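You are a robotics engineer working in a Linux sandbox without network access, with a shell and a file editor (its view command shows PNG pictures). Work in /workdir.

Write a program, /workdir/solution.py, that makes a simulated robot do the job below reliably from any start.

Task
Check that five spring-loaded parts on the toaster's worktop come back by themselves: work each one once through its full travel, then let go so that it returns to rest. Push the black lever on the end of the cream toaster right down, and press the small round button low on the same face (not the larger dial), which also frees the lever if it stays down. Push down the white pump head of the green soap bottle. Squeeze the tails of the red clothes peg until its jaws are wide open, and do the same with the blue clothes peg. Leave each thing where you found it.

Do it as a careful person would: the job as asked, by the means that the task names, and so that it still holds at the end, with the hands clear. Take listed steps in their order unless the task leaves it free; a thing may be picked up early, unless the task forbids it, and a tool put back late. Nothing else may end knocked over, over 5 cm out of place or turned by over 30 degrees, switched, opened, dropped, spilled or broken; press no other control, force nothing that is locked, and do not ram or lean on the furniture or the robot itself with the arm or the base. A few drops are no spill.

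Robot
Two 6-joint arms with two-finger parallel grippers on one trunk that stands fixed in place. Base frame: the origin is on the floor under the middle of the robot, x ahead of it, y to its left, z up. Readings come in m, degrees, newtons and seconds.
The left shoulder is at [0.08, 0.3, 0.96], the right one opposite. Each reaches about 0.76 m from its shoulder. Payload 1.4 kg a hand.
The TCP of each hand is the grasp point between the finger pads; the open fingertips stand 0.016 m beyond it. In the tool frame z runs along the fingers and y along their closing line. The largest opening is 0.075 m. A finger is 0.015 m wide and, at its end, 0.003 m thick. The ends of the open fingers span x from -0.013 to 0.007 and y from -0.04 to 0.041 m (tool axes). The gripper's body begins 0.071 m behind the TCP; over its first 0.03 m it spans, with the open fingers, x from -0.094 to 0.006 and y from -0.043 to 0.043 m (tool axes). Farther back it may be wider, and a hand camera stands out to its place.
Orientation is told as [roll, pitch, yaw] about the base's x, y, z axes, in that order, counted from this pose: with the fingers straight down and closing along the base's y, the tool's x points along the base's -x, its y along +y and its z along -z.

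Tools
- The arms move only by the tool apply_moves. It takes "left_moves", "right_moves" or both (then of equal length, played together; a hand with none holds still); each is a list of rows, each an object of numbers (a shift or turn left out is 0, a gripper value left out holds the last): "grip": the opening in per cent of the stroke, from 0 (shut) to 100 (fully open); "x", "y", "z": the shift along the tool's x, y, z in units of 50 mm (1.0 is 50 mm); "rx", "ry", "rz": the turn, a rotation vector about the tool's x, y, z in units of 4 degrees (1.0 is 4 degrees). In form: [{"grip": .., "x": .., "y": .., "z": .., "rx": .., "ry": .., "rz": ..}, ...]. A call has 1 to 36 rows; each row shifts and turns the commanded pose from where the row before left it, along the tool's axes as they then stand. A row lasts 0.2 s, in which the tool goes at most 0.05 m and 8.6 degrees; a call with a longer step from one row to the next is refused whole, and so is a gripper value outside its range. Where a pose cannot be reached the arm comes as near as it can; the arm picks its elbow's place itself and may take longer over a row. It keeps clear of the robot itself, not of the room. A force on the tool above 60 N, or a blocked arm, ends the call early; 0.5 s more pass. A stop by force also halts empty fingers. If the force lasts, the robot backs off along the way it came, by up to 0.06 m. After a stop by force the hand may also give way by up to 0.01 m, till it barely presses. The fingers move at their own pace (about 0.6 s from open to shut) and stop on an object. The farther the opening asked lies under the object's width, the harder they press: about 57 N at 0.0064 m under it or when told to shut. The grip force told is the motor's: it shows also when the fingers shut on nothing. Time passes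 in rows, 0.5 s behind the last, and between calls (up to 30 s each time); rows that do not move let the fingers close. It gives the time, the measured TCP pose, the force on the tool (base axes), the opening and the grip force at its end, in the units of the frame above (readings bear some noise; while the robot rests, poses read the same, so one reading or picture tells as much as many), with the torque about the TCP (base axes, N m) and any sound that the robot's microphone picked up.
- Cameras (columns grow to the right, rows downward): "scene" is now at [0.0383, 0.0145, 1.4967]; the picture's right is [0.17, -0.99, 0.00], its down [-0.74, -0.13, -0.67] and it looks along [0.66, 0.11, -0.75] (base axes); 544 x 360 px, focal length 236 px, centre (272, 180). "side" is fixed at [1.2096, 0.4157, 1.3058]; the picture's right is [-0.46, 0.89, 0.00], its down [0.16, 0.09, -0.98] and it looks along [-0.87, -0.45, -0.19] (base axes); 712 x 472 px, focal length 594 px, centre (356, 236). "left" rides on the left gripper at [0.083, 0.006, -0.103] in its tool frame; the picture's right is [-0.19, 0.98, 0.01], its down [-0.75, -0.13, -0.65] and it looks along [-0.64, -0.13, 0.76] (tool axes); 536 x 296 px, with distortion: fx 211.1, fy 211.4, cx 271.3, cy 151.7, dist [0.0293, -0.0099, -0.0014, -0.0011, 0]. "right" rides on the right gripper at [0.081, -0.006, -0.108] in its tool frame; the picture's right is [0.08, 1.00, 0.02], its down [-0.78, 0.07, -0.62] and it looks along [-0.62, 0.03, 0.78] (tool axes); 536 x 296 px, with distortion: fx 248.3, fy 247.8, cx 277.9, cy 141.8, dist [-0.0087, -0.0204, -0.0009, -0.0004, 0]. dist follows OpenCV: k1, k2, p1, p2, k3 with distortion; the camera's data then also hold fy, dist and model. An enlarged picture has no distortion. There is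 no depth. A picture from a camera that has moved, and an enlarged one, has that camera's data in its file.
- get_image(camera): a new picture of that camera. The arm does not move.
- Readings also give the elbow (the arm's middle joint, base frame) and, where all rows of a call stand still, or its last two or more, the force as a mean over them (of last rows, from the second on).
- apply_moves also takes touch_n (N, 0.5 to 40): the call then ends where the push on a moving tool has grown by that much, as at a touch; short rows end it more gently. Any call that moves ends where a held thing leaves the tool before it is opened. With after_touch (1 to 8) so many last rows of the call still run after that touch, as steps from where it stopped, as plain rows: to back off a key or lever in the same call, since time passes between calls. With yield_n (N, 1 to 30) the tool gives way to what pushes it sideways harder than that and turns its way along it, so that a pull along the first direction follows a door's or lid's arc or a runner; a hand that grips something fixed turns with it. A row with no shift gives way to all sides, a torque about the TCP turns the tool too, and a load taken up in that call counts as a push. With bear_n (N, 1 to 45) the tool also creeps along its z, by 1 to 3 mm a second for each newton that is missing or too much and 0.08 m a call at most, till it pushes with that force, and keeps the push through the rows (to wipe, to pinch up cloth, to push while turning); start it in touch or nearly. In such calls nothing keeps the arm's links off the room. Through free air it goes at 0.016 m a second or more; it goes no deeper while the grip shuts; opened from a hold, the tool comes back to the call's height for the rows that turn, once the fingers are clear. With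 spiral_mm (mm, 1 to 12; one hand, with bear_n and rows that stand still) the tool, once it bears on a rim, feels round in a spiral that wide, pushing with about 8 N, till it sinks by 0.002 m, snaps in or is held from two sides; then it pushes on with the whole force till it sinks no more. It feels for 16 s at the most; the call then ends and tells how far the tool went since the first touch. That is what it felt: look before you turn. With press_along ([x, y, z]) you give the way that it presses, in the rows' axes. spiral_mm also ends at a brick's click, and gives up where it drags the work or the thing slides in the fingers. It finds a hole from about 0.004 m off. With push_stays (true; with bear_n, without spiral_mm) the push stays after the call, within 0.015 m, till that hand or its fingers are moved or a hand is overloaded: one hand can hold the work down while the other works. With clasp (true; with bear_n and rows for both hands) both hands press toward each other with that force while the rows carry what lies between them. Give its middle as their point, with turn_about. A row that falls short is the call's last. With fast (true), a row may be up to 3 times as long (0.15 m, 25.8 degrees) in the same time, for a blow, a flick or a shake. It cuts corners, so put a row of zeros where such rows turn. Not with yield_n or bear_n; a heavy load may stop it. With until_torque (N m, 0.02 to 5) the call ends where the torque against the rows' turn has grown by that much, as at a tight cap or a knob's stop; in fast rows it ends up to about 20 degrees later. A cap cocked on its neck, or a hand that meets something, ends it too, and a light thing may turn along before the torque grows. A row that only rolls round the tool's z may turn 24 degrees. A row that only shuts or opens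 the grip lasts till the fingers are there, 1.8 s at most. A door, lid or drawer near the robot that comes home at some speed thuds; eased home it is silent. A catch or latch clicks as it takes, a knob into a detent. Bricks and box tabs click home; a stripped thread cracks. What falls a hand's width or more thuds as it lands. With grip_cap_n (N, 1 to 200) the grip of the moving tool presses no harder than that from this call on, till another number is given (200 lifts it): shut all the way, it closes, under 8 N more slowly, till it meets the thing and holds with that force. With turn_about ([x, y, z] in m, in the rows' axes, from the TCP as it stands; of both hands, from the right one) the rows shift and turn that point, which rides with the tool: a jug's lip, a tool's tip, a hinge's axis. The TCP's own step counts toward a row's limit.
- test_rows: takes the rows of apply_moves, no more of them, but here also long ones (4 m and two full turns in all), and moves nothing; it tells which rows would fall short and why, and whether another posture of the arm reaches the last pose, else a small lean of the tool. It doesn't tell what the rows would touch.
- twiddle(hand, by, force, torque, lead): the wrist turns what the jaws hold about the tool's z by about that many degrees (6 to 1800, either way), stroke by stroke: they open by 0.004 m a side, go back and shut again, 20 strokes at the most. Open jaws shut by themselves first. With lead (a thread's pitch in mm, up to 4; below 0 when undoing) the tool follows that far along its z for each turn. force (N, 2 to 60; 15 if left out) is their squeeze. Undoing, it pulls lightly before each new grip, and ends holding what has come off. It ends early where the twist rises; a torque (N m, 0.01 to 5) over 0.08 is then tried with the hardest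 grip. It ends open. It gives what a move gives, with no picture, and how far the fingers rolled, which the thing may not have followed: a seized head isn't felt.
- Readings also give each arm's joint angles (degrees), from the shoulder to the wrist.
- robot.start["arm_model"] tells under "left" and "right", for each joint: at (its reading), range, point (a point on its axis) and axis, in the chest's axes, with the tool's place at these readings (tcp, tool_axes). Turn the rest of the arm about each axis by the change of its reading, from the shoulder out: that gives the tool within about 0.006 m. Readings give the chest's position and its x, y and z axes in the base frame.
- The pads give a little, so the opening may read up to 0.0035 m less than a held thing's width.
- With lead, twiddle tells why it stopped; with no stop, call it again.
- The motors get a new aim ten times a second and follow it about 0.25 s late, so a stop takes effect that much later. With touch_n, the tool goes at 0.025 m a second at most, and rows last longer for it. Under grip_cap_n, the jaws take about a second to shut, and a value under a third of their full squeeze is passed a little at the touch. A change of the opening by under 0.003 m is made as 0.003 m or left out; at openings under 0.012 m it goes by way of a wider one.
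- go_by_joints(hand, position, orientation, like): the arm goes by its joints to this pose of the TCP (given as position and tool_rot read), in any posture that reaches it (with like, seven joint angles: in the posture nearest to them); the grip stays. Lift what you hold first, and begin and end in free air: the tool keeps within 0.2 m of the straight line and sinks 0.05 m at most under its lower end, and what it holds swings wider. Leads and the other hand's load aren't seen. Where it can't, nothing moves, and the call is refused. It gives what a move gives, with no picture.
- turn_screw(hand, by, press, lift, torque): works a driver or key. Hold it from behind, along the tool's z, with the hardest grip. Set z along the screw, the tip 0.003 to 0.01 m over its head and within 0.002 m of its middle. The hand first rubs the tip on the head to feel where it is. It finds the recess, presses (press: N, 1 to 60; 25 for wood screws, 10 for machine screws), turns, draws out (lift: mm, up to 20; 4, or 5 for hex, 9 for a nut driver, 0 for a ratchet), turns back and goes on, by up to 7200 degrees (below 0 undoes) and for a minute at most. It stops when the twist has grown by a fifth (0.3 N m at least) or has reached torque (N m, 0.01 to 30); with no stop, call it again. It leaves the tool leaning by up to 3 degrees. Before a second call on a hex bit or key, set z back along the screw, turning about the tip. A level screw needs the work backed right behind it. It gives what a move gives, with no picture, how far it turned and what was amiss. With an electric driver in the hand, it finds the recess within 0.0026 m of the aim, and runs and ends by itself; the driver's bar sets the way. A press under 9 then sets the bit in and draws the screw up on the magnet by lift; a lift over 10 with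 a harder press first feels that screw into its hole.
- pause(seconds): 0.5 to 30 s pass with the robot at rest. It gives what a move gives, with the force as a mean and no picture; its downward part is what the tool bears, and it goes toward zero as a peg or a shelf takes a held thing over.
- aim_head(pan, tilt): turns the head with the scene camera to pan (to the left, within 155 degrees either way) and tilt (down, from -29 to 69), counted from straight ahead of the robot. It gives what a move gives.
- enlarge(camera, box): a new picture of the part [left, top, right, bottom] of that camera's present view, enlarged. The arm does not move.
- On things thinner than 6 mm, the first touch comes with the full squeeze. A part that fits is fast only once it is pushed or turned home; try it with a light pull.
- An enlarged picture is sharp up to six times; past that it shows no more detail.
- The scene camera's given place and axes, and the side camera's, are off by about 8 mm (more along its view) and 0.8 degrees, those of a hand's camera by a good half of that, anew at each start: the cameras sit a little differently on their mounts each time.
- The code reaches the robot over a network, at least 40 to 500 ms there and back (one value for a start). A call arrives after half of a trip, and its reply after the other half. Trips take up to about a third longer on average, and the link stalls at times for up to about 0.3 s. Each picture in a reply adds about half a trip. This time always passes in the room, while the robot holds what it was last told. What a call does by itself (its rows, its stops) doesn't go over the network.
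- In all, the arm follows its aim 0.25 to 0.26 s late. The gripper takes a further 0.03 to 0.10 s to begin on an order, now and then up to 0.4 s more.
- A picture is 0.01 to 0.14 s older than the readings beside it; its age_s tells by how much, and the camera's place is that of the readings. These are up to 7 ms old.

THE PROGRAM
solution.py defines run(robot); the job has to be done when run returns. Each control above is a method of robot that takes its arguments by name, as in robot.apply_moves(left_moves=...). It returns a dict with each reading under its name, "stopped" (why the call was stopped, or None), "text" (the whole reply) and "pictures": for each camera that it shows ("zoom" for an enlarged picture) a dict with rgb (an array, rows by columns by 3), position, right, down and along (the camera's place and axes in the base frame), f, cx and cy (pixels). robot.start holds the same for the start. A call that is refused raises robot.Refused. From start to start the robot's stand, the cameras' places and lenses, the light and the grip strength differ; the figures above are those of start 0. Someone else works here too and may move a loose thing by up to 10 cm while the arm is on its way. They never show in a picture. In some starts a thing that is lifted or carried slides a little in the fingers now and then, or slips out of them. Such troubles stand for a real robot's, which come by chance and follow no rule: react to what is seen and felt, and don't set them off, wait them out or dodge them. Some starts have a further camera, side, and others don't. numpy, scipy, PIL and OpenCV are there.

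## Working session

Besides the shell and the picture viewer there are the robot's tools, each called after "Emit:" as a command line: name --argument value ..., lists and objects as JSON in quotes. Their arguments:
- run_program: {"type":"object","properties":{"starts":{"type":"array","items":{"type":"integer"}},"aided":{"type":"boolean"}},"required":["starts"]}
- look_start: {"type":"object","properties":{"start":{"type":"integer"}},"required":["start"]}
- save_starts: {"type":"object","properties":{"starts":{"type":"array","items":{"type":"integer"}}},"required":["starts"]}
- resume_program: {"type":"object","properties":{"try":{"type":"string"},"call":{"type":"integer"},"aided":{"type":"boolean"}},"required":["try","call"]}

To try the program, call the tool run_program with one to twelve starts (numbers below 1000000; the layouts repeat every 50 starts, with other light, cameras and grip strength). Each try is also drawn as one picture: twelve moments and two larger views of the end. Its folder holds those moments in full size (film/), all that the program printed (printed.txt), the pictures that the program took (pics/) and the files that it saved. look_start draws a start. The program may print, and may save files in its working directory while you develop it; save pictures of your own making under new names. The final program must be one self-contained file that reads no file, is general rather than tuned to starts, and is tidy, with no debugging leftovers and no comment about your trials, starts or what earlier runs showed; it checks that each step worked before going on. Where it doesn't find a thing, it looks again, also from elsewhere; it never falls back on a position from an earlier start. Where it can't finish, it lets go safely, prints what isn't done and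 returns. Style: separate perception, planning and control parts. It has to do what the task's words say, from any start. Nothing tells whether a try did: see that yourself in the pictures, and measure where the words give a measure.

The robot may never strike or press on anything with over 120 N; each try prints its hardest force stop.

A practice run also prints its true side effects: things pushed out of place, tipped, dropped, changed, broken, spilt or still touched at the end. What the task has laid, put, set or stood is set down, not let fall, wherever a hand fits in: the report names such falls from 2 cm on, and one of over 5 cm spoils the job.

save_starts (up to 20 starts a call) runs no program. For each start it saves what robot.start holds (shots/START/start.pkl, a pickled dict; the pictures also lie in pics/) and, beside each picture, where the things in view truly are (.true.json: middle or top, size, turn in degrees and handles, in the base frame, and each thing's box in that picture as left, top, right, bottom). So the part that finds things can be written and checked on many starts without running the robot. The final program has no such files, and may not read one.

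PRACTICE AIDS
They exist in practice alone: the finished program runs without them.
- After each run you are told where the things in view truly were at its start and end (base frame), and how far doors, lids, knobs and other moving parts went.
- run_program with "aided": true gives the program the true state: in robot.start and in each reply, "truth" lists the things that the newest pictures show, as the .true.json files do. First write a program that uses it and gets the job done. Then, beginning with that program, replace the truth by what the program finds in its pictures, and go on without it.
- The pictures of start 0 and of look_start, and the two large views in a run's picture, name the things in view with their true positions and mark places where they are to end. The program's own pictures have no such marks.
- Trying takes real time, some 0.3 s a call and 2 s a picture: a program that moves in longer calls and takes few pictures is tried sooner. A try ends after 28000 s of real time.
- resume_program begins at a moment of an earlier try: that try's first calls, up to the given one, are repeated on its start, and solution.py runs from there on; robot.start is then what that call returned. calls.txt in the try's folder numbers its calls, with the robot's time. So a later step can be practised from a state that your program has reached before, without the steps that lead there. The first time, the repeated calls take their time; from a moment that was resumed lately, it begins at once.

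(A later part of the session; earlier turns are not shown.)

Emit:
run_program --starts '[460324,253572,744135,506402,928641,692080,782165,122443,827895,585362,593937,362876]'

```text
start 460324: the program ran to its end; ended at 271 s after 176 calls; force stops 0; side effects: none; picture: runs/084_start460324/film.png
truly, at the start (base frame, m): toaster lever middle [0.663, -0.303, 1.033], slid to -0.0 (shut 0.0, open 0.076); washing-up liquid pump head middle [0.63, -0.02, 1.071], slid to -0.0 (shut 0.0, open 0.016); seventh clothes peg jaw middle [0.553, -0.062, 0.912], turned to -0.0 degrees (shut 0.0, open 16.0); ninth clothes peg jaw middle [0.433, -0.108, 0.912], turned to -0.0 degrees (shut 0.0, open 16.0); clothes peg middle [0.441, -0.112, 0.912], turned -16.0 degrees; toaster browning dial middle [0.569, -0.239, 0.945], turned to 100.0 degrees (shut 0.0, open 250.0); clothes peg middle [0.562, -0.065, 0.912], turned -12.0 degrees; toaster middle [0.683, -0.327, 1.002], turned -140.0 degrees; washing-up liquid pump middle [0.643, -0.009, 0.974], turned -49.0 degrees
truly, at the end (base frame, m): toaster lever middle [0.663, -0.303, 1.033], slid to -0.0 (shut 0.0, open 0.076); toaster cancel button middle [0.617, -0.203, 0.945], slid to -0.0 (shut 0.0, open 0.002); washing-up liquid pump head middle [0.63, -0.021, 1.071], slid to -0.0 (shut 0.0, open 0.016); seventh clothes peg jaw middle [0.55, -0.062, 0.912], turned to -0.0 degrees (shut 0.0, open 16.0); ninth clothes peg jaw middle [0.433, -0.109, 0.912], turned to -0.0 degrees (shut 0.0, open 16.0); toaster browning dial middle [0.569, -0.239, 0.945], turned to 100.0 degrees (shut 0.0, open 250.0); clothes peg middle [0.441, -0.112, 0.912], turned -14.0 degrees; toaster middle [0.683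, -0.327, 1.002], turned -140.0 degrees; clothes peg middle [0.558, -0.064, 0.912], turned -12.0 degrees; hood isolator switch middle [0.691, -0.553, 1.203], turned to 0.0 degrees (shut 0.0, open 50.0); fridge isolator switch middle [0.721, -0.528, 1.203], turned to 0.0 degrees (shut 0.0, open 50.0)
truly, parts that move: toaster lever slides from 0 (shut) to 76 (open) mm: -0 at the start, -0 to 76 on the way, -0 at the end; washing-up liquid pump head slides from 0 (shut) to 16 (open) mm: -0 at the start, -0 to 11.7 on the way, -0 at the end; seventh clothes peg jaw turns from 0 (shut) to 16 (open) degrees: -0 at the start, -0 to 16 on the way, -0 at the end; ninth clothes peg jaw turns from 0 (shut) to 16 (open) degrees: -0 at the start, -0 to 16 on the way, -0 at the end; toaster browning dial turns from 0 (shut) to 250 (open) degrees: 100 at the start, 100 to 100 on the way, 100 at the end; hood isolator switch turns from 0 (shut) to 50 (open) degrees: 0 at the start, 0 to 0 on the way, 0 at the end; fridge isolator switch turns from 0 (shut) to 50 (open) degrees: 0 at the start, 0 to 0 on the way, 0 at the end; toaster cancel button slides from 0 (shut) to 2 (open) mm: -0 at the start, -0 to 2 on the way, -0 at the end
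second hand: no hand gets at the soap bottle
second hand: no hand gets at the soap bottle
second hand: no hand gets at the soap bottle
All five parts came back.

start 253572: the program ran to its end; ended at 251 s after 192 calls; force stops 0; side effects: none; picture: runs/084_start253572/film.png
truly, at the start (base frame, m): toaster lever middle [0.644, -0.209, 1.029], slid to -0.0 (shut 0.0, open 0.076); toaster cancel button middle [0.596, -0.11, 0.94], slid to -0.0 (shut 0.0, open 0.002); washing-up liquid pump head middle [0.561, 0.129, 1.066], slid to -0.0 (shut 0.0, open 0.016); seventh clothes peg jaw middle [0.498, 0.105, 0.907], turned to -0.0 degrees (shut 0.0, open 16.0); ninth clothes peg jaw middle [0.488, -0.01, 0.907], turned to -0.0 degrees (shut 0.0, open 16.0); clothes peg middle [0.507, 0.104, 0.907], turned 1.0 degrees; washing-up liquid pump middle [0.577, 0.136, 0.97], turned -66.0 degrees; toaster browning dial middle [0.549, -0.147, 0.94], turned to 100.0 degrees (shut 0.0, open 250.0); clothes peg middle [0.493, -0.003, 0.907], turned 65.0 degrees; toaster middle [0.665, -0.232, 0.997], turned -138.0 degrees; saucepan middle [0.775, 0.287, 0.951], turned -169.0 degrees
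truly, at the end (base frame, m): toaster lever middle [0.644, -0.209, 1.029], slid to -0.0 (shut 0.0, open 0.076); toaster cancel button middle [0.596, -0.11, 0.94], slid to -0.0 (shut 0.0, open 0.002); washing-up liquid pump head middle [0.561, 0.129, 1.066], slid to -0.0 (shut 0.0, open 0.016); seventh clothes peg jaw middle [0.498, 0.105, 0.907], turned to -0.0 degrees (shut 0.0, open 16.0); ninth clothes peg jaw middle [0.49, -0.006, 0.907], turned to -0.0 degrees (shut 0.0, open 16.0); toaster browning dial middle [0.549, -0.147, 0.94], turned to 100.0 degrees (shut 0.0, open 250.0); washing-up liquid pump middle [0.577, 0.136, 0.97], turned -66.0 degrees; clothes peg middle [0.506, 0.103, 0.907], turned -4.0 degrees; toaster middle [0.665, -0.232, 0.997], turned -138.0 degrees; hood isolator switch middle [0.678, -0.458, 1.198], turned to 0.0 degrees (shut 0.0, open 50.0); fridge isolator switch middle [0.708, -0.432, 1.198], turned to 0.0 degrees (shut 0.0, open 50.0); clothes peg middle [0.494, 0.002, 0.907], turned 66.0 degrees; oven isolator switch middle [0.738, -0.405, 1.198], turned to 0.0 degrees (shut 0.0, open 50.0); dishwasher isolator switch middle [0.768, -0.379, 1.198], turned to 0.0 degrees (shut 0.0, open 50.0)
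truly, parts that move: toaster lever slides from 0 (shut) to 76 (open) mm: -0 at the start, -0 to 76 on the way, -0 at the end; toaster cancel button slides from 0 (shut) to 2 (open) mm: -0 at the start, -0 to 2 on the way, -0 at the end; washing-up liquid pump head slides from 0 (shut) to 16 (open) mm: -0 at the start, -0 to 16 on the way, -0 at the end; seventh clothes peg jaw turns from 0 (shut) to 16 (open) degrees: -0 at the start, -0 to 16 on the way, -0 at the end; ninth clothes peg jaw turns from 0 (shut) to 16 (open) degrees: -0 at the start, -0 to 16 on the way, -0 at the end; toaster browning dial turns from 0 (shut) to 250 (open) degrees: 100 at the start, 100 to 100 on the way, 100 at the end; hood isolator switch turns from 0 (shut) to 50 (open) degrees: 0 at the start, 0 to 0 on the way, 0 at the end; fridge isolator switch turns from 0 (shut) to 50 (open) degrees: 0 at the start, 0 to 0 on the way, 0 at the end
All five parts came back.

start 744135: the program ran to its end; ended at 288 s after 172 calls; force stops 0; side effects: none; picture: runs/084_start744135/film.png
truly, at the start (base frame, m): toaster lever middle [0.682, -0.167, 1.033], slid to -0.0 (shut 0.0, open 0.076); toaster cancel button middle [0.624, -0.074, 0.945], slid to -0.0 (shut 0.0, open 0.002); washing-up liquid pump head middle [0.518, 0.162, 1.071], slid to -0.0 (shut 0.0, open 0.016); seventh clothes peg jaw middle [0.526, 0.02, 0.912], turned to -0.0 degrees (shut 0.0, open 16.0); ninth clothes peg jaw middle [0.476, -0.092, 0.912], turned to -0.0 degrees (shut 0.0, open 16.0); washing-up liquid pump middle [0.535, 0.169, 0.974], turned -68.0 degrees; clothes peg middle [0.48, -0.083, 0.912], turned 75.0 degrees; toaster browning dial middle [0.581, -0.116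, 0.945], turned to 100.0 degrees (shut 0.0, open 250.0); clothes peg middle [0.532, 0.028, 0.912], turned 61.0 degrees; toaster middle [0.705, -0.188, 1.002], turned -132.0 degrees; baking cupboard right door middle [0.438, 0.081, 0.506], turned to 0.0 degrees (shut 0.0, open 100.0)
truly, at the end (base frame, m): toaster lever middle [0.682, -0.167, 1.033], slid to -0.0 (shut 0.0, open 0.076); toaster cancel button middle [0.624, -0.074, 0.945], slid to -0.0 (shut 0.0, open 0.002); washing-up liquid pump head middle [0.52, 0.162, 1.071], slid to -0.0 (shut 0.0, open 0.016); seventh clothes peg jaw middle [0.523, 0.014, 0.912], turned to -0.0 degrees (shut 0.0, open 16.0); ninth clothes peg jaw middle [0.477, -0.09, 0.912], turned to -0.0 degrees (shut 0.0, open 16.0); washing-up liquid pump middle [0.536, 0.169, 0.974], turned -68.0 degrees; clothes peg middle [0.481, -0.081, 0.912], turned 76.0 degrees; toaster browning dial middle [0.581, -0.116, 0.945], turned to 100.0 degrees (shut 0.0, open 250.0); toaster middle [0.705, -0.188, 1.002], turned -132.0 degrees; clothes peg middle [0.528, 0.022, 0.912], turned 62.0 degrees; hood isolator switch middle [0.744, -0.411, 1.203], turned to 0.0 degrees (shut 0.0, open 50.0); fridge isolator switch middle [0.771, -0.381, 1.203], turned to 0.0 degrees (shut 0.0, open 50.0)
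truly, parts that move: toaster lever slides from 0 (shut) to 76 (open) mm: -0 at the start, -0 to 76 on the way, -0 at the end; toaster cancel button slides from 0 (shut) to 2 (open) mm: -0 at the start, -0 to 2 on the way, -0 at the end; washing-up liquid pump head slides from 0 (shut) to 16 (open) mm: -0 at the start, -0 to 16 on the way, -0 at the end; seventh clothes peg jaw turns from 0 (shut) to 16 (open) degrees: -0 at the start, -0 to 16 on the way, -0 at the end; ninth clothes peg jaw turns from 0 (shut) to 16 (open) degrees: -0 at the start, -0 to 16 on the way, -0 at the end; toaster browning dial turns from 0 (shut) to 250 (open) degrees: 100 at the start, 100 to 100 on the way, 100 at the end; baking cupboard right door turns from 0 (shut) to 100 (open) degrees: 0 at the start, 0 to 0 on the way, 0 at the end; hood isolator switch turns from 0 (shut) to 50 (open) degrees: 0 at the start, 0 to 0 on the way, 0 at the end
All five parts came back.

start 506402: the program ran to its end; ended at 255 s after 193 calls; force stops 0; side effects: spilled 3 ml or g; picture: runs/084_start506402/film.png
truly, at the start (base frame, m): toaster lever middle [0.614, -0.236, 1.031], slid to -0.0 (shut 0.0, open 0.076); washing-up liquid pump head middle [0.591, 0.068, 1.068], slid to -0.0 (shut 0.0, open 0.016); seventh clothes peg jaw middle [0.473, 0.029, 0.91], turned to -0.0 degrees (shut 0.0, open 16.0); ninth clothes peg jaw middle [0.392, -0.103, 0.91], turned to -0.0 degrees (shut 0.0, open 16.0); clothes peg middle [0.402, -0.102, 0.91], turned 12.0 degrees; toaster browning dial middle [0.52, -0.172, 0.942], turned to 100.0 degrees (shut 0.0, open 250.0); clothes peg middle [0.482, 0.031, 0.91], turned 17.0 degrees; washing-up liquid pump middle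 [0.609, 0.073, 0.972], turned -73.0 degrees; toaster middle [0.634, -0.26, 0.999], turned -140.0 degrees
truly, at the end (base frame, m): toaster lever middle [0.614, -0.236, 1.031], slid to -0.0 (shut 0.0, open 0.076); toaster cancel button middle [0.568, -0.136, 0.942], slid to -0.0 (shut 0.0, open 0.002); washing-up liquid pump head middle [0.591, 0.069, 1.069], slid to -0.0 (shut 0.0, open 0.016); seventh clothes peg jaw middle [0.469, 0.028, 0.91], turned to -0.0 degrees (shut 0.0, open 16.0); ninth clothes peg jaw middle [0.396, -0.101, 0.91], turned to -0.0 degrees (shut 0.0, open 16.0); toaster browning dial middle [0.52, -0.172, 0.942], turned to 100.0 degrees (shut 0.0, open 250.0); clothes peg middle [0.405, -0.1, 0.91], turned 13.0 degrees; toaster middle [0.634, -0.26, 0.999], turned -140.0 degrees; hood isolator switch middle [0.641, -0.487, 1.2], turned to 0.0 degrees (shut 0.0, open 50.0); fridge isolator switch middle [0.672, -0.461, 1.2], turned to 0.0 degrees (shut 0.0, open 50.0); clothes peg middle [0.478, 0.03, 0.91], turned 17.0 degrees; washing-up liquid pump middle [0.608, 0.074, 0.972], turned -73.0 degrees; oven isolator switch middle [0.703, -0.435, 1.2], turned to 0.0 degrees (shut 0.0, open 50.0); dishwasher isolator switch middle [0.733, -0.409, 1.2], turned to 0.0 degrees (shut 0.0, open 50.0)
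truly, parts that move: toaster lever slides from 0 (shut) to 76 (open) mm: -0 at the start, -0 to 76 on the way, -0 at the end; washing-up liquid pump head slides from 0 (shut) to 16 (open) mm: -0 at the start, -0 to 16 on the way, -0 at the end; seventh clothes peg jaw turns from 0 (shut) to 16 (open) degrees: -0 at the start, -0 to 16 on the way, -0 at the end; ninth clothes peg jaw turns from 0 (shut) to 16 (open) degrees: -0 at the start, -0 to 16 on the way, -0 at the end; toaster browning dial turns from 0 (shut) to 250 (open) degrees: 100 at the start, 100 to 100 on the way, 100 at the end; hood isolator switch turns from 0 (shut) to 50 (open) degrees: 0 at the start, 0 to 0 on the way, 0 at the end; fridge isolator switch turns from 0 (shut) to 50 (open) degrees: 0 at the start, 0 to 0 on the way, 0 at the end; oven isolator switch turns from 0 (shut) to 50 (open) degrees: 0 at the start, 0 to 0 on the way, 0 at the end
All five parts came back.

start 928641: the program ran to its end; ended at 301 s after 211 calls; force stops 0; side effects: none; picture: runs/084_start928641/film.png
truly, at the start (base frame, m): toaster lever middle [0.648, -0.265, 1.029], slid to -0.0 (shut 0.0, open 0.076); washing-up liquid pump head middle [0.572, 0.069, 1.067], slid to -0.0 (shut 0.0, open 0.016); seventh clothes peg jaw middle [0.51, 0.027, 0.908], turned to -0.0 degrees (shut 0.0, open 16.0); ninth clothes peg jaw middle [0.415, -0.121, 0.908], turned to -0.0 degrees (shut 0.0, open 16.0); clothes peg middle [0.424, -0.124, 0.908], turned -13.0 degrees; toaster browning dial middle [0.553, -0.202, 0.941], turned to 100.0 degrees (shut 0.0, open 250.0); clothes peg middle [0.515, 0.035, 0.908], turned 66.0 degrees; washing-up liquid pump middle [0.589, 0.075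, 0.97], turned -73.0 degrees; toaster middle [0.669, -0.288, 0.998], turned -139.0 degrees; saucepan middle [0.746, 0.175, 0.952], turned -176.0 degrees
truly, at the end (base frame, m): toaster lever middle [0.648, -0.265, 1.029], slid to -0.0 (shut 0.0, open 0.076); toaster cancel button middle [0.601, -0.166, 0.941], slid to -0.0 (shut 0.0, open 0.002); washing-up liquid pump head middle [0.572, 0.069, 1.067], slid to -0.0 (shut 0.0, open 0.016); seventh clothes peg jaw middle [0.511, 0.029, 0.908], turned to -0.0 degrees (shut 0.0, open 16.0); ninth clothes peg jaw middle [0.415, -0.122, 0.908], turned to -0.0 degrees (shut 0.0, open 16.0); toaster browning dial middle [0.554, -0.202, 0.941], turned to 100.0 degrees (shut 0.0, open 250.0); clothes peg middle [0.424, -0.125, 0.908], turned -11.0 degrees; toaster middle [0.669, -0.288, 0.998], turned -139.0 degrees; washing-up liquid pump middle [0.589, 0.074, 0.97], turned -74.0 degrees; clothes peg middle [0.516, 0.037, 0.908], turned 65.0 degrees; hood isolator switch middle [0.681, -0.514, 1.199], turned to 0.0 degrees (shut 0.0, open 50.0); fridge isolator switch middle [0.711, -0.488, 1.199], turned to 0.0 degrees (shut 0.0, open 50.0); oven isolator switch middle [0.741, -0.462, 1.199], turned to 0.0 degrees (shut 0.0, open 50.0)
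truly, parts that move: toaster lever slides from 0 (shut) to 76 (open) mm: -0 at the start, -0 to 76 on the way, -0 at the end; washing-up liquid pump head slides from 0 (shut) to 16 (open) mm: -0 at the start, -0 to 16 on the way, -0 at the end; seventh clothes peg jaw turns from 0 (shut) to 16 (open) degrees: -0 at the start, -0 to 16 on the way, -0 at the end; ninth clothes peg jaw turns from 0 (shut) to 16 (open) degrees: -0 at the start, -0 to 16 on the way, -0 at the end; toaster browning dial turns from 0 (shut) to 250 (open) degrees: 100 at the start, 100 to 100 on the way, 100 at the end; hood isolator switch turns from 0 (shut) to 50 (open) degrees: 0 at the start, 0 to 0 on the way, 0 at the end; fridge isolator switch turns from 0 (shut) to 50 (open) degrees: 0 at the start, 0 to 0 on the way, 0 at the end; oven isolator switch turns from 0 (shut) to 50 (open) degrees: 0 at the start, 0 to 0 on the way, 0 at the end
toaster lever: the toaster is not where it was seen
All five parts came back.

start 692080: the program ran to its end; ended at 224 s after 168 calls; force stops 0; side effects: none; picture: runs/084_start692080/film.png
truly, at the start (base frame, m): toaster lever middle [0.65, -0.14, 1.03], slid to -0.0 (shut 0.0, open 0.076); washing-up liquid pump head middle [0.511, 0.187, 1.068], slid to -0.0 (shut 0.0, open 0.016); seventh clothes peg jaw middle [0.533, 0.093, 0.909], turned to -0.0 degrees (shut 0.0, open 16.0); ninth clothes peg jaw middle [0.414, -0.065, 0.909], turned to -0.0 degrees (shut 0.0, open 16.0); washing-up liquid pump middle [0.529, 0.188, 0.972], turned -87.0 degrees; clothes peg middle [0.423, -0.067, 0.909], turned -8.0 degrees; clothes peg middle [0.541, 0.097, 0.909], turned 32.0 degrees; toaster browning dial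 middle [0.546, -0.093, 0.942], turned to 100.0 degrees (shut 0.0, open 250.0); toaster middle [0.674, -0.16, 0.999], turned -130.0 degrees; saucepan middle [0.747, 0.375, 0.953], turned -148.0 degrees; baking cupboard right door middle [0.396, 0.098, 0.503], turned to 0.0 degrees (shut 0.0, open 100.0)
truly, at the end (base frame, m): toaster lever middle [0.65, -0.14, 1.03], slid to -0.0 (shut 0.0, open 0.076); toaster cancel button middle [0.587, -0.049, 0.942], slid to -0.0 (shut 0.0, open 0.002); washing-up liquid pump head middle [0.511, 0.187, 1.068], slid to -0.0 (shut 0.0, open 0.016); seventh clothes peg jaw middle [0.526, 0.09, 0.909], turned to -0.0 degrees (shut 0.0, open 16.0); ninth clothes peg jaw middle [0.413, -0.066, 0.909], turned to -0.0 degrees (shut 0.0, open 16.0); washing-up liquid pump middle [0.529, 0.188, 0.972], turned -87.0 degrees; clothes peg middle [0.422, -0.068, 0.909], turned -7.0 degrees; toaster browning dial middle [0.546, -0.093, 0.942], turned to 100.0 degrees (shut 0.0, open 250.0); clothes peg middle [0.534, 0.095, 0.909], turned 38.0 degrees; toaster middle [0.674, -0.16, 0.999], turned -130.0 degrees; hood isolator switch middle [0.722, -0.381, 1.2], turned to 0.0 degrees (shut 0.0, open 50.0); fridge isolator switch middle [0.747, -0.35, 1.2], turned to 0.0 degrees (shut 0.0, open 50.0); oven isolator switch middle [0.773, -0.32, 1.2], turned to 0.0 degrees (shut 0.0, open 50.0)
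truly, parts that move: toaster lever slides from 0 (shut) to 76 (open) mm: -0 at the start, -0 to 76 on the way, -0 at the end; washing-up liquid pump head slides from 0 (shut) to 16 (open) mm: -0 at the start, -0 to 16 on the way, -0 at the end; seventh clothes peg jaw turns from 0 (shut) to 16 (open) degrees: -0 at the start, -0 to 16 on the way, -0 at the end; ninth clothes peg jaw turns from 0 (shut) to 16 (open) degrees: -0 at the start, -0 to 16 on the way, -0 at the end; toaster browning dial turns from 0 (shut) to 250 (open) degrees: 100 at the start, 100 to 100 on the way, 100 at the end; baking cupboard right door turns from 0 (shut) to 100 (open) degrees: 0 at the start, 0 to 0 on the way, 0 at the end; hood isolator switch turns from 0 (shut) to 50 (open) degrees: 0 at the start, 0 to 0 on the way, 0 at the end; fridge isolator switch turns from 0 (shut) to 50 (open) degrees: 0 at the start, 0 to 0 on the way, 0 at the end
All five parts came back.

start 782165: the program ran to its end; ended at 340 s after 244 calls; force stops 0; side effects: none; picture: runs/084_start782165/film.png
truly, at the start (base frame, m): toaster lever middle [0.686, -0.226, 1.027], slid to -0.0 (shut 0.0, open 0.076); toaster cancel button middle [0.632, -0.13, 0.938], slid to -0.0 (shut 0.0, open 0.002); washing-up liquid pump head middle [0.605, 0.136, 1.064], slid to -0.0 (shut 0.0, open 0.016); seventh clothes peg jaw middle [0.517, 0.008, 0.906], turned to -0.0 degrees (shut 0.0, open 16.0); ninth clothes peg jaw middle [0.444, -0.103, 0.906], turned to -0.0 degrees (shut 0.0, open 16.0); clothes peg middle [0.452, -0.098, 0.906], turned 42.0 degrees; toaster browning dial middle [0.587, -0.17, 0.938], turned to 100.0 degrees (shut 0.0, open 250.0); washing-up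 liquid pump middle [0.604, 0.154, 0.968], turned 6.0 degrees; clothes peg middle [0.526, 0.01, 0.906], turned 19.0 degrees; toaster middle [0.708, -0.247, 0.995], turned -135.0 degrees; saucepan middle [0.828, 0.222, 0.949], turned -89.0 degrees; saucepan lid middle [0.827, 0.305, 1.016], turned -89.0 degrees
truly, at the end (base frame, m): toaster lever middle [0.686, -0.226, 1.027], slid to -0.0 (shut 0.0, open 0.076); toaster cancel button middle [0.632, -0.13, 0.938], slid to -0.0 (shut 0.0, open 0.002); washing-up liquid pump head middle [0.605, 0.136, 1.064], slid to -0.0 (shut 0.0, open 0.016); seventh clothes peg jaw middle [0.516, 0.006, 0.906], turned to -0.0 degrees (shut 0.0, open 16.0); ninth clothes peg jaw middle [0.443, -0.104, 0.906], turned to -0.0 degrees (shut 0.0, open 16.0); clothes peg middle [0.45, -0.099, 0.906], turned 43.0 degrees; toaster browning dial middle [0.587, -0.17, 0.938], turned to 100.0 degrees (shut 0.0, open 250.0); washing-up liquid pump middle [0.603, 0.154, 0.968], turned 6.0 degrees; toaster middle [0.708, -0.248, 0.995], turned -135.0 degrees; clothes peg middle [0.525, 0.008, 0.906], turned 18.0 degrees
truly, parts that move: toaster lever slides from 0 (shut) to 76 (open) mm: -0 at the start, -0 to 76 on the way, -0 at the end; toaster cancel button slides from 0 (shut) to 2 (open) mm: -0 at the start, -0 to 2 on the way, -0 at the end; washing-up liquid pump head slides from 0 (shut) to 16 (open) mm: -0 at the start, -0 to 16 on the way, -0 at the end; seventh clothes peg jaw turns from 0 (shut) to 16 (open) degrees: -0 at the start, -0 to 16 on the way, -0 at the end; ninth clothes peg jaw turns from 0 (shut) to 16 (open) degrees: -0 at the start, -0 to 16 on the way, -0 at the end; toaster browning dial turns from 0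 (shut) to 250 (open) degrees: 100 at the start, 100 to 100 on the way, 100 at the end; kettle lid turns from 0 (shut) to 82 (open) degrees: -0 at the start, -0 to -0 on the way, -0 at the end; kettle switch turns from 0 (shut) to 14 (open) degrees: 0 at the start, 0 to 0 on the way, 0 at the end
toaster lever: the toaster is not where it was seen
toaster button: it is stiff and not yet home; the toaster has to be held
All five parts came back.

start 122443: the program ran to its end; ended at 258 s after 186 calls; force stops 0; side effects: none; picture: runs/084_start122443/film.png
truly, at the start (base frame, m): toaster lever middle [0.658, -0.219, 1.038], slid to -0.0 (shut 0.0, open 0.076); washing-up liquid pump head middle [0.598, 0.067, 1.075], slid to -0.0 (shut 0.0, open 0.016); seventh clothes peg jaw middle [0.489, -0.002, 0.916], turned to -0.0 degrees (shut 0.0, open 16.0); ninth clothes peg jaw middle [0.414, -0.07, 0.916], turned to -0.0 degrees (shut 0.0, open 16.0); clothes peg middle [0.414, -0.062, 0.916], turned 94.0 degrees; toaster browning dial middle [0.557, -0.166, 0.949], turned to 100.0 degrees (shut 0.0, open 250.0); clothes peg middle [0.493, 0.005, 0.916], turned 67.0 degrees; washing-up liquid pump middle [0.606, 0.083, 0.979], turned -27.0 degrees; toaster middle [0.68, -0.24, 1.006], turned -133.0 degrees; saucepan middle [0.767, 0.235, 0.96], turned -173.0 degrees
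truly, at the end (base frame, m): toaster lever middle [0.658, -0.219, 1.038], slid to -0.0 (shut 0.0, open 0.076); toaster cancel button middle [0.601, -0.125, 0.949], slid to -0.0 (shut 0.0, open 0.002); washing-up liquid pump head middle [0.598, 0.067, 1.075], slid to -0.0 (shut 0.0, open 0.016); seventh clothes peg jaw middle [0.484, -0.009, 0.916], turned to -0.0 degrees (shut 0.0, open 16.0); ninth clothes peg jaw middle [0.413, -0.072, 0.916], turned to -0.0 degrees (shut 0.0, open 16.0); toaster browning dial middle [0.557, -0.166, 0.949], turned to 100.0 degrees (shut 0.0, open 250.0); clothes peg middle [0.414, -0.064, 0.916], turned 93.0 degrees; toaster middle [0.68, -0.24, 1.006], turned -133.0 degrees; washing-up liquid pump middle [0.606, 0.083, 0.979], turned -27.0 degrees; clothes peg middle [0.489, -0.002, 0.916], turned 66.0 degrees; hood isolator switch middle [0.715, -0.464, 1.207], turned to 0.0 degrees (shut 0.0, open 50.0); fridge isolator switch middle [0.742, -0.435, 1.207], turned to 0.0 degrees (shut 0.0, open 50.0); oven isolator switch middle [0.769, -0.406, 1.207], turned to 0.0 degrees (shut 0.0, open 50.0)
truly, parts that move: toaster lever slides from 0 (shut) to 76 (open) mm: -0 at the start, -0 to 76 on the way, -0 at the end; washing-up liquid pump head slides from 0 (shut) to 16 (open) mm: -0 at the start, -0 to 16 on the way, -0 at the end; seventh clothes peg jaw turns from 0 (shut) to 16 (open) degrees: -0 at the start, -0 to 16 on the way, -0 at the end; ninth clothes peg jaw turns from 0 (shut) to 16 (open) degrees: -0 at the start, -0 to 16 on the way, -0 at the end; toaster browning dial turns from 0 (shut) to 250 (open) degrees: 100 at the start, 100 to 100 on the way, 100 at the end; hood isolator switch turns from 0 (shut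) to 50 (open) degrees: 0 at the start, 0 to 0 on the way, 0 at the end; fridge isolator switch turns from 0 (shut) to 50 (open) degrees: 0 at the start, 0 to 0 on the way, 0 at the end; oven isolator switch turns from 0 (shut) to 50 (open) degrees: 0 at the start, 0 to 0 on the way, 0 at the end
All five parts came back.

start 827895: the program ran to its end; ended at 309 s after 177 calls; force stops 0; side effects: none; picture: runs/084_start827895/film.png
truly, at the start (base frame, m): toaster lever middle [0.673, -0.19, 1.044], slid to -0.0 (shut 0.0, open 0.076); toaster cancel button middle [0.615, -0.096, 0.956], slid to -0.0 (shut 0.0, open 0.002); washing-up liquid pump head middle [0.548, 0.142, 1.082], slid to -0.0 (shut 0.0, open 0.016); seventh clothes peg jaw middle [0.544, 0.037, 0.923], turned to -0.0 degrees (shut 0.0, open 16.0); ninth clothes peg jaw middle [0.493, -0.015, 0.923], turned to -0.0 degrees (shut 0.0, open 16.0); washing-up liquid pump middle [0.544, 0.159, 0.985], turned 13.0 degrees; clothes peg middle [0.553, 0.035, 0.923], turned -8.0 degrees; toaster browning dial middle [0.572, -0.138, 0.956], turned to 100.0 degrees (shut 0.0, open 250.0); clothes peg middle [0.499, -0.008, 0.923], turned 59.0 degrees; saucepan middle [0.706, 0.256, 0.967], turned 168.0 degrees; toaster middle [0.696, -0.211, 1.013], turned -133.0 degrees; saucepan lid middle [0.787, 0.238, 1.033], turned 168.0 degrees; baking cupboard right door middle [0.432, 0.061, 0.517], turned to 0.0 degrees (shut 0.0, open 100.0)
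truly, at the end (base frame, m): toaster lever middle [0.673, -0.19, 1.044], slid to -0.0 (shut 0.0, open 0.076); toaster cancel button middle [0.615, -0.096, 0.956], slid to -0.0 (shut 0.0, open 0.002); washing-up liquid pump head middle [0.548, 0.142, 1.082], slid to -0.0 (shut 0.0, open 0.016); seventh clothes peg jaw middle [0.544, 0.039, 0.923], turned to -0.0 degrees (shut 0.0, open 16.0); ninth clothes peg jaw middle [0.491, -0.017, 0.923], turned to -0.0 degrees (shut 0.0, open 16.0); washing-up liquid pump middle [0.544, 0.159, 0.985], turned 13.0 degrees; toaster browning dial middle [0.572, -0.138, 0.956], turned to 100.0 degrees (shut 0.0, open 250.0); toaster middle [0.696, -0.211, 1.013], turned -133.0 degrees; clothes peg middle [0.497, -0.009, 0.923], turned 59.0 degrees; clothes peg middle [0.554, 0.036, 0.923], turned -8.0 degrees; hood isolator switch middle [0.732, -0.434, 1.214], turned to 0.0 degrees (shut 0.0, open 50.0); fridge isolator switch middle [0.759, -0.405, 1.214], turned to 0.0 degrees (shut 0.0, open 50.0); saucepan middle [0.706, 0.256, 0.967], turned 168.0 degrees
truly, parts that move: toaster lever slides from 0 (shut) to 76 (open) mm: -0 at the start, -0 to 76 on the way, -0 at the end; toaster cancel button slides from 0 (shut) to 2 (open) mm: -0 at the start, -0 to 2 on the way, -0 at the end; washing-up liquid pump head slides from 0 (shut) to 16 (open) mm: -0 at the start, -0 to 16 on the way, -0 at the end; seventh clothes peg jaw turns from 0 (shut) to 16 (open) degrees: -0 at the start, -0 to 16 on the way, -0 at the end; ninth clothes peg jaw turns from 0 (shut) to 16 (open) degrees: -0 at the start, -0 to 16 on the way, -0 at the end; toaster browning dial turns from 0 (shut) to 250 (open) degrees: 100 at the start, 100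 to 100 on the way, 100 at the end; baking cupboard right door turns from 0 (shut) to 100 (open) degrees: 0 at the start, 0 to 0 on the way, 0 at the end; hood isolator switch turns from 0 (shut) to 50 (open) degrees: 0 at the start, 0 to 0 on the way, 0 at the end
All five parts came back.

start 585362: the program ran to its end; ended at 282 s after 195 calls; force stops 0; side effects: spilled 3 ml or g; picture: runs/084_start585362/film.png
truly, at the start (base frame, m): toaster lever middle [0.658, -0.139, 1.045], slid to -0.0 (shut 0.0, open 0.076); washing-up liquid pump head middle [0.578, 0.164, 1.083], slid to -0.0 (shut 0.0, open 0.016); seventh clothes peg jaw middle [0.476, 0.11, 0.924], turned to -0.0 degrees (shut 0.0, open 16.0); ninth clothes peg jaw middle [0.426, -0.059, 0.924], turned to -0.0 degrees (shut 0.0, open 16.0); clothes peg middle [0.485, 0.112, 0.924], turned 18.0 degrees; washing-up liquid pump middle [0.592, 0.174, 0.986], turned -55.0 degrees; clothes peg middle [0.424, -0.05, 0.924], turned 106.0 degrees; toaster browning dial middle [0.556, -0.09, 0.957], turned to 100.0 degrees (shut 0.0, open 250.0); toaster middle [0.682, -0.16, 1.014], turned -131.0 degrees; saucepan middle [0.756, 0.319, 0.968], turned -106.0 degrees; saucepan lid middle [0.779, 0.399, 1.034], turned -106.0 degrees; baking cupboard right door middle [0.411, 0.106, 0.518], turned to 0.0 degrees (shut 0.0, open 100.0)
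truly, at the end (base frame, m): toaster lever middle [0.658, -0.139, 1.045], slid to -0.0 (shut 0.0, open 0.076); toaster cancel button middle [0.599, -0.047, 0.957], slid to -0.0 (shut 0.0, open 0.002); washing-up liquid pump head middle [0.578, 0.164, 1.083], slid to -0.0 (shut 0.0, open 0.016); seventh clothes peg jaw middle [0.475, 0.112, 0.924], turned to -0.0 degrees (shut 0.0, open 16.0); ninth clothes peg jaw middle [0.425, -0.058, 0.924], turned to -0.0 degrees (shut 0.0, open 16.0); clothes peg middle [0.484, 0.114, 0.924], turned 20.0 degrees; washing-up liquid pump middle [0.593, 0.174, 0.986], turned -55.0 degrees; clothes peg middle [0.424, -0.049, 0.924], turned 106.0 degrees; toaster browning dial middle [0.556, -0.09, 0.957], turned to 100.0 degrees (shut 0.0, open 250.0); toaster middle [0.682, -0.16, 1.014], turned -131.0 degrees; hood isolator switch middle [0.723, -0.383, 1.215], turned to 0.0 degrees (shut 0.0, open 50.0); fridge isolator switch middle [0.75, -0.352, 1.215], turned to 0.0 degrees (shut 0.0, open 50.0); saucepan lid middle [0.779, 0.399, 1.034], turned -106.0 degrees; saucepan middle [0.756, 0.319, 0.968], turned -106.0 degrees
truly, parts that move: toaster lever slides from 0 (shut) to 76 (open) mm: -0 at the start, -0 to 76 on the way, -0 at the end; washing-up liquid pump head slides from 0 (shut) to 16 (open) mm: -0 at the start, -0 to 16 on the way, -0 at the end; seventh clothes peg jaw turns from 0 (shut) to 16 (open) degrees: -0 at the start, -0 to 16 on the way, -0 at the end; ninth clothes peg jaw turns from 0 (shut) to 16 (open) degrees: -0 at the start, -0 to 16 on the way, -0 at the end; toaster browning dial turns from 0 (shut) to 250 (open) degrees: 100 at the start, 100 to 100 on the way, 100 at the end; baking cupboard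 right door turns from 0 (shut) to 100 (open) degrees: 0 at the start, 0 to 0 on the way, 0 at the end; hood isolator switch turns from 0 (shut) to 50 (open) degrees: 0 at the start, 0 to 0 on the way, 0 at the end; fridge isolator switch turns from 0 (shut) to 50 (open) degrees: 0 at the start, 0 to 0 on the way, 0 at the end
All five parts came back.

start 593937: the program ran to its end; ended at 219 s after 163 calls; force stops 0; side effects: none; picture: runs/084_start593937/film.png
truly, at the start (base frame, m): toaster lever middle [0.662, -0.186, 1.03], slid to -0.0 (shut 0.0, open 0.076); toaster cancel button middle [0.601, -0.094, 0.941], slid to -0.0 (shut 0.0, open 0.002); washing-up liquid pump head middle [0.54, 0.155, 1.067], slid to -0.0 (shut 0.0, open 0.016); seventh clothes peg jaw middle [0.479, 0.055, 0.908], turned to -0.0 degrees (shut 0.0, open 16.0); ninth clothes peg jaw middle [0.44, -0.014, 0.908], turned to -0.0 degrees (shut 0.0, open 16.0); washing-up liquid pump middle [0.541, 0.173, 0.971], turned -6.0 degrees; toaster browning dial middle [0.559, -0.137, 0.941], turned to 100.0 degrees (shut 0.0, open 250.0); clothes peg middle [0.483, 0.063, 0.908], turned 69.0 degrees; clothes peg middle [0.448, -0.014, 0.908], turned 8.0 degrees; toaster middle [0.685, -0.206, 0.998], turned -131.0 degrees; saucepan middle [0.75, 0.257, 0.952], turned -115.0 degrees; saucepan lid middle [0.785, 0.332, 1.019], turned -115.0 degrees
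truly, at the end (base frame, m): toaster lever middle [0.662, -0.186, 1.03], slid to -0.0 (shut 0.0, open 0.076); toaster cancel button middle [0.601, -0.094, 0.941], slid to -0.0 (shut 0.0, open 0.002); washing-up liquid pump head middle [0.539, 0.155, 1.067], slid to -0.0 (shut 0.0, open 0.016); seventh clothes peg jaw middle [0.478, 0.054, 0.908], turned to -0.0 degrees (shut 0.0, open 16.0); ninth clothes peg jaw middle [0.442, -0.013, 0.908], turned to -0.0 degrees (shut 0.0, open 16.0); washing-up liquid pump middle [0.541, 0.173, 0.971], turned -5.0 degrees; toaster browning dial middle [0.559, -0.137, 0.941], turned to 100.0 degrees (shut 0.0, open 250.0); clothes peg middle [0.481, 0.062, 0.908], turned 70.0 degrees; toaster middle [0.685, -0.206, 0.998], turned -131.0 degrees; clothes peg middle [0.45, -0.013, 0.908], turned 7.0 degrees; hood isolator switch middle [0.728, -0.428, 1.199], turned to 0.0 degrees (shut 0.0, open 50.0); fridge isolator switch middle [0.755, -0.398, 1.199], turned to 0.0 degrees (shut 0.0, open 50.0); saucepan lid middle [0.785, 0.332, 1.019], turned -115.0 degrees; saucepan middle [0.75, 0.257, 0.952], turned -115.0 degrees; oven isolator switch middle [0.781, -0.368, 1.199], turned to 0.0 degrees (shut 0.0, open 50.0)
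truly, parts that move: toaster lever slides from 0 (shut) to 76 (open) mm: -0 at the start, -0 to 76 on the way, -0 at the end; toaster cancel button slides from 0 (shut) to 2 (open) mm: -0 at the start, -0 to 2 on the way, -0 at the end; washing-up liquid pump head slides from 0 (shut) to 16 (open) mm: -0 at the start, -0 to 16 on the way, -0 at the end; seventh clothes peg jaw turns from 0 (shut) to 16 (open) degrees: -0 at the start, -0 to 16 on the way, -0 at the end; ninth clothes peg jaw turns from 0 (shut) to 16 (open) degrees: -0 at the start, -0 to 16 on the way, -0 at the end; toaster browning dial turns from 0 (shut) to 250 (open) degrees: 100 at the start, 100 to 100 on the way, 100 at the end; dishwasher isolator switch turns from 0 (shut) to 50 (open) degrees: 0 at the start, 0 to 0 on the way, 0 at the end; kettle switch turns from 0 (shut) to 14 (open) degrees: 0 at the start, 0 to 0 on the way, 0 at the end
All five parts came back.

start 362876: the program ran to its end; ended at 217 s after 162 calls; force stops 0; side effects: none; picture: runs/084_start362876/film.png
truly, at the start (base frame, m): toaster lever middle [0.655, -0.111, 1.033], slid to -0.0 (shut 0.0, open 0.076); toaster cancel button middle [0.595, -0.018, 0.944], slid to -0.0 (shut 0.0, open 0.002); washing-up liquid pump head middle [0.586, 0.274, 1.07], slid to -0.0 (shut 0.0, open 0.016); seventh clothes peg jaw middle [0.565, 0.127, 0.911], turned to -0.0 degrees (shut 0.0, open 16.0); ninth clothes peg jaw middle [0.444, 0.0, 0.911], turned to -0.0 degrees (shut 0.0, open 16.0); washing-up liquid pump middle [0.596, 0.288, 0.974], turned -37.0 degrees; clothes peg middle [0.564, 0.136, 0.911], turned 102.0 degrees; toaster browning dial middle [0.553, -0.061, 0.944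], turned to 100.0 degrees (shut 0.0, open 250.0); clothes peg middle [0.45, 0.007, 0.911], turned 58.0 degrees; toaster middle [0.678, -0.131, 1.001], turned -131.0 degrees; saucepan middle [0.711, 0.411, 0.955], turned -179.0 degrees; baking cupboard right door middle [0.408, 0.135, 0.505], turned to 0.0 degrees (shut 0.0, open 100.0); saucepan lid middle [0.794, 0.413, 1.022], turned -179.0 degrees
truly, at the end (base frame, m): toaster lever middle [0.655, -0.111, 1.033], slid to -0.0 (shut 0.0, open 0.076); toaster cancel button middle [0.595, -0.018, 0.944], slid to -0.0 (shut 0.0, open 0.002); washing-up liquid pump head middle [0.586, 0.274, 1.07], slid to -0.0 (shut 0.0, open 0.016); seventh clothes peg jaw middle [0.564, 0.132, 0.911], turned to -0.0 degrees (shut 0.0, open 16.0); ninth clothes peg jaw middle [0.446, 0.002, 0.911], turned to -0.0 degrees (shut 0.0, open 16.0); washing-up liquid pump middle [0.597, 0.288, 0.974], turned -38.0 degrees; clothes peg middle [0.563, 0.141, 0.911], turned 102.0 degrees; toaster browning dial middle [0.553, -0.061, 0.944], turned to 100.0 degrees (shut 0.0, open 250.0); clothes peg middle [0.452, 0.009, 0.911], turned 58.0 degrees; hood isolator switch middle [0.72, -0.354, 1.202], turned to 0.0 degrees (shut 0.0, open 50.0); toaster middle [0.678, -0.131, 1.001], turned -131.0 degrees; fridge isolator switch middle [0.746, -0.324, 1.202], turned to 0.0 degrees (shut 0.0, open 50.0); oven isolator switch middle [0.772, -0.294, 1.202], turned to 0.0 degrees (shut 0.0, open 50.0); saucepan middle [0.711, 0.411, 0.955], turned -179.0 degrees
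truly, parts that move: toaster lever slides from 0 (shut) to 76 (open) mm: -0 at the start, -0 to 76 on the way, -0 at the end; toaster cancel button slides from 0 (shut) to 2 (open) mm: -0 at the start, -0 to 2 on the way, -0 at the end; washing-up liquid pump head slides from 0 (shut) to 16 (open) mm: -0 at the start, -0 to 16 on the way, -0 at the end; seventh clothes peg jaw turns from 0 (shut) to 16 (open) degrees: -0 at the start, -0 to 16 on the way, -0 at the end; ninth clothes peg jaw turns from 0 (shut) to 16 (open) degrees: -0 at the start, -0 to 16 on the way, -0 at the end; toaster browning dial turns from 0 (shut) to 250 (open) degrees: 100 at the start, 100 to 100 on the way, 100 at the end; baking cupboard right door turns from 0 (shut) to 100 (open) degrees: 0 at the start, 0 to 0 on the way, 0 at the end; hood isolator switch turns from 0 (shut) to 50 (open) degrees: 0 at the start, 0 to 0 on the way, 0 at the end
All five parts came back.
```

```bash
cd /workdir; cat src/e_job.py
```

```text
# ------------------------------------------------------------------------------- the job

class Job:
    ATTEMPTS = 5
    FIRM_PUSH, MOST_PUSH, MOST_POKE = 42, 47, 22

    def __init__(self, robot):
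        self.worktop = Worktop()
        self.eyes = Eyes(robot, self.worktop)
        self.arms = [Arm(robot, "left"), Arm(robot, "right")]
        self.arms_out = self.arms[::-1]     # away from rest, in the order in which they set out
        self.tried_axes, self.strokes, self.stiff_button = [], 0, False

    def carry_out(self):
        """Does the steps in their order; gives the names of those that were not done."""
        toaster, bottle, red_peg, blue_peg = self.worktop.things
        steps = [("toaster lever", self.push_lever, toaster, False),
                 ("toaster button", self.press_button, toaster, True),
                 ("soap pump", self.push_pump, bottle, True),
                 ("red peg", self.squeeze, red_peg, True),
                 ("blue peg", self.squeeze, blue_peg, True),
                 ("red peg's place", self.lay_back, red_peg, False),
                 ("blue peg's place", self.lay_back, blue_peg, False)]
        return [step[0] for step in steps if not self.attempt(*step)]

    def attempt(self, name, work, thing, springs_back):
        """Works a part once and sees that it is back; tries anew where it could not be worked."""
        self.tried_axes, self.strokes, setbacks, worked = [], 0, 0, False
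        while not worked and setbacks < self.ATTEMPTS and self.strokes < thing.MOST_STROKES:
            try:
                self.clear_hands()
                self.eyes.survey(thing)
                work(thing)
                worked = True
            except Setback as setback:
                print(f"{name}: {setback}")
                setbacks += 1
        for _ in range(self.ATTEMPTS):
            try:
                self.clear_hands()
                return worked and (not springs_back or self.eyes.is_at_rest(thing))
            except Setback as setback:
                print(f"after the {name}: {setback}")
        return False

    def clear_hands(self, but=0):
        """Lets go gently and brings the arms to rest, out of the head's view; but so many stay."""
        if all(arm.force for arm in self.arms):
            play({arm: arm.up_stroke() for arm in self.arms})
        while len(self.arms_out) > but:
            arm = self.arms_out[-1]
            arm.let_go()
            arm.withdraw()
            self.arms_out.pop()
            self.eyes.check_mount(arm)

    def reach(self, contacts):
        """Picks the best contact and free arm, and brings that arm's camera to see the thing."""
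        thing, gap, self.worktop.busy_arm = contacts[0].thing, contacts[0].gap, None
        for busy in self.arms_out:
            centres, radii = busy.model.balls(busy.joints, busy.gap)
            self.worktop.busy_arm = thing.to_base(busy.approach.thing.to_local(centres)), radii
        plans = [(*best_approach(self.worktop, arm.model, arm.rest, contact, self.tried_axes), arm)
                 for contact in contacts for arm in self.arms if arm not in self.arms_out]
        cost, approach, lookout, arm = min(plans, key=lambda plan: plan[0])
        if not np.isfinite(cost):
            raise Setback(f"no hand gets at the {thing.name}")
        self.tried_axes.append(approach.axes)
        arm.grip(gap)
        arm.correct(arm.offsets / 2)
        path = route(self.worktop, arm.model, arm.joints, lookout, gap)
        self.arms_out.append(arm)
        arm.set_out(path, approach)
        self.eyes.guide(arm, rough=True)
        return arm

    def close_in(self, short_by, *contacts):
        """Brings a hand's fingers to just short of one of the contacts, guided by its camera."""
        arm = self.reach(contacts)
        arm.go(arm.approach.place(short_by + 0.016))
        self.line_up(arm, short_by)
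        return arm

    def line_up(self, arm, short_by):
        self.eyes.guide(arm)
        for share in (1, 0.7, 0.7, 0.5, 0.5):    # play in the joints can make a full step overshoot
            arm.go(arm.tip() + share * (arm.approach.place(short_by) - arm.tip()))
            self.eyes.guide(arm)
            if arm.miss() < 0.0025:
                break
        if arm.miss() > 0.005:
            raise Setback(f"the fingers do not line up with the {arm.approach.thing.name}")

    def lean_home(self, arm, step):
        """Leans on a part ever harder, till the hand camera shows that it goes no farther."""
        stroke, travels = arm.approach.contact.stroke, {-np.inf: -np.inf}
        while True:
            if arm.depth() > min(stroke - 0.008, arm.approach.thing.state[TRAVEL] + 0.02):
                if self.eyes.look(arm, travel=min(arm.depth(), stroke)):
                    travel = travels[arm.force] = arm.depth()
                    before = max(far for force, far in travels.items() if force < arm.force - 2.9)
                    if stroke - 0.0045 < travel < before + 0.0007:
                        return
            if sum(each.force for each in self.arms) >= self.MOST_PUSH or not arm.lean_harder(step):
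                break
        if max(travels.values()) < stroke - 0.0045:
            raise Setback(f"the {arm.approach.thing.name} is too stiff")

    def push_lever(self, toaster):
        if self.strokes and not self.eyes.is_at_rest(toaster):
            return      # a push that was cut short has taken it down into its latch
        arm = self.close_in(0.008 - toaster.state[TRAVEL], leaning_contact(toaster, toaster.LEVER_TOP))
        self.strokes += 1
        arm.bear(toaster.state[TRAVEL])
        self.lean_home(arm, step=2)

    def push_pump(self, bottle):
        """Each wavering would give more soap, so the head goes down, and up, in one even move."""
        hands = self.arms_out
        arm = self.close_in(0.008, leaning_contact(bottle, bottle.HEAD_TOP))
        depth = bottle.STROKE + arm.USUAL_GIVE * self.FIRM_PUSH
        if arm.strength(depth) < self.FIRM_PUSH:
            self.bring_other_hand(leaning_contact(bottle, bottle.SPOUT_TOP))
            self.line_up(arm, 0.006)
        strengths = {hand: hand.strength(depth) for hand in hands}
        share = (self.FIRM_PUSH - 4) / max(sum(strengths.values()), self.FIRM_PUSH)
        self.strokes += 1
        for hand in hands:
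            hand.bear(-0.003)
        play({hand: hand.down_stroke(share * strengths[hand]) for hand in hands})
        for hand in hands:
            hand.check_hold()
        arm = max(hands, key=strengths.get)
        arm.assume_depth(min(arm.depth(), bottle.STROKE))
        try:
            self.lean_home(arm, step=4)
        except Setback:
            if arm.approach.thing.state[TRAVEL] < bottle.STROKE - 0.002:
                raise       # the push was cut short before the head was seen right down

    def bring_other_hand(self, contact):
        """Brings the free hand in beside one that may be too weak alone, if it can be done."""
        for _ in range(3):
            try:
                self.close_in(0.008, contact)
                return
            except Setback as setback:
                print(f"second hand: {setback}")
                self.clear_hands(but=1)

    def press_button(self, toaster):
        """Presses the button, which clicks early in its travel: at some 0.6 of the full force."""
        holder = self.hold_toaster(toaster) if self.stiff_button else None
        arm = self.close_in(0.006, poking_contact(toaster))
        self.strokes += 1
        arm.sounds, click, may_go_on = "", np.inf, True
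        arm.bear(0.001)
        while arm.force < 6 or (may_go_on and arm.force < min(1.75 * click + 1.5, self.MOST_POKE)):
            if holder:
                holder.bear(holder.depth(), -0.55 * arm.force)
            may_go_on = arm.poke_harder()
            if "click" in arm.sounds:
                click = min(click, arm.force)
                if not holder and 1.75 * click > toaster.STANDS:
                    break
        if click > arm.force:
            raise Setback("the button did not click")
        if arm.force < 1.65 * click:
            self.stiff_button = True
            raise Setback("it is stiff and not yet home; the toaster has to be held")

    def hold_toaster(self, toaster):
        """Takes the toaster by its lever, with the hand swung aside to leave room at the button."""
        arm = self.close_in(0.02, holding_contact(toaster))
        arm.slide(arm.approach.place(0.02), level_axes(arm.approach.thing, 70 * DEG))
        arm.go(arm.approach.place())
        arm.grip(0)
        if not 0.006 < arm.gap < 0.016:
            raise Setback("the fingers missed the lever")
        return arm

    def pinch(self, peg, *xs):
        """Stands the fingers on the worktop on both sides of a peg, and shuts them."""
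        arm = self.close_in(0.014, *[pinching_contact(peg, x) for x in xs])
        if peg.as_found is None:
            peg.as_found = peg.state
        arm.touch()
        arm.grip(peg.TAIL_WIDTH + 0.009, rows=2)    # a tilted hand has to sink as it shuts
        arm.sounds = ""
        arm.grip(0)
        return arm

    def squeeze(self, peg):
        """Shuts the fingers on the tails; their opening, and a thud, tell that the tails have met."""
        arm = self.pinch(peg, peg.tails)
        least, most = np.array(peg.SQUEEZED_WIDTH) * peg.state[SCALE]
        if not least < arm.gap < most + 0.0015 * ("thud" in arm.sounds):
            peg.tails += -0.004 if arm.gap <= least else 0.003
            raise Setback(f"the fingers shut to {1000 * arm.gap:.1f} mm, not on the tails' ends")
        arm.slide(*best_release(self.worktop, arm.model, arm.joints, arm.approach))

    def lay_back(self, peg):
        """Lays a peg as it was found, should it have sprung aside when it was let go."""
        if peg.is_astray():
            arm = self.pinch(peg, peg.JAWS, peg.tails)
            arm.slide(*best_release(self.worktop, arm.model, arm.joints, arm.approach))
            self.clear_hands()
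            self.eyes.survey(peg, [peg])
        if peg.is_astray():
            raise Setback("it does not yet lie as it was found")


def run(robot):
    not_done = Job(robot).carry_out()
    print("Not done: " + ", ".join(not_done) if not_done else "All five parts came back.")
```

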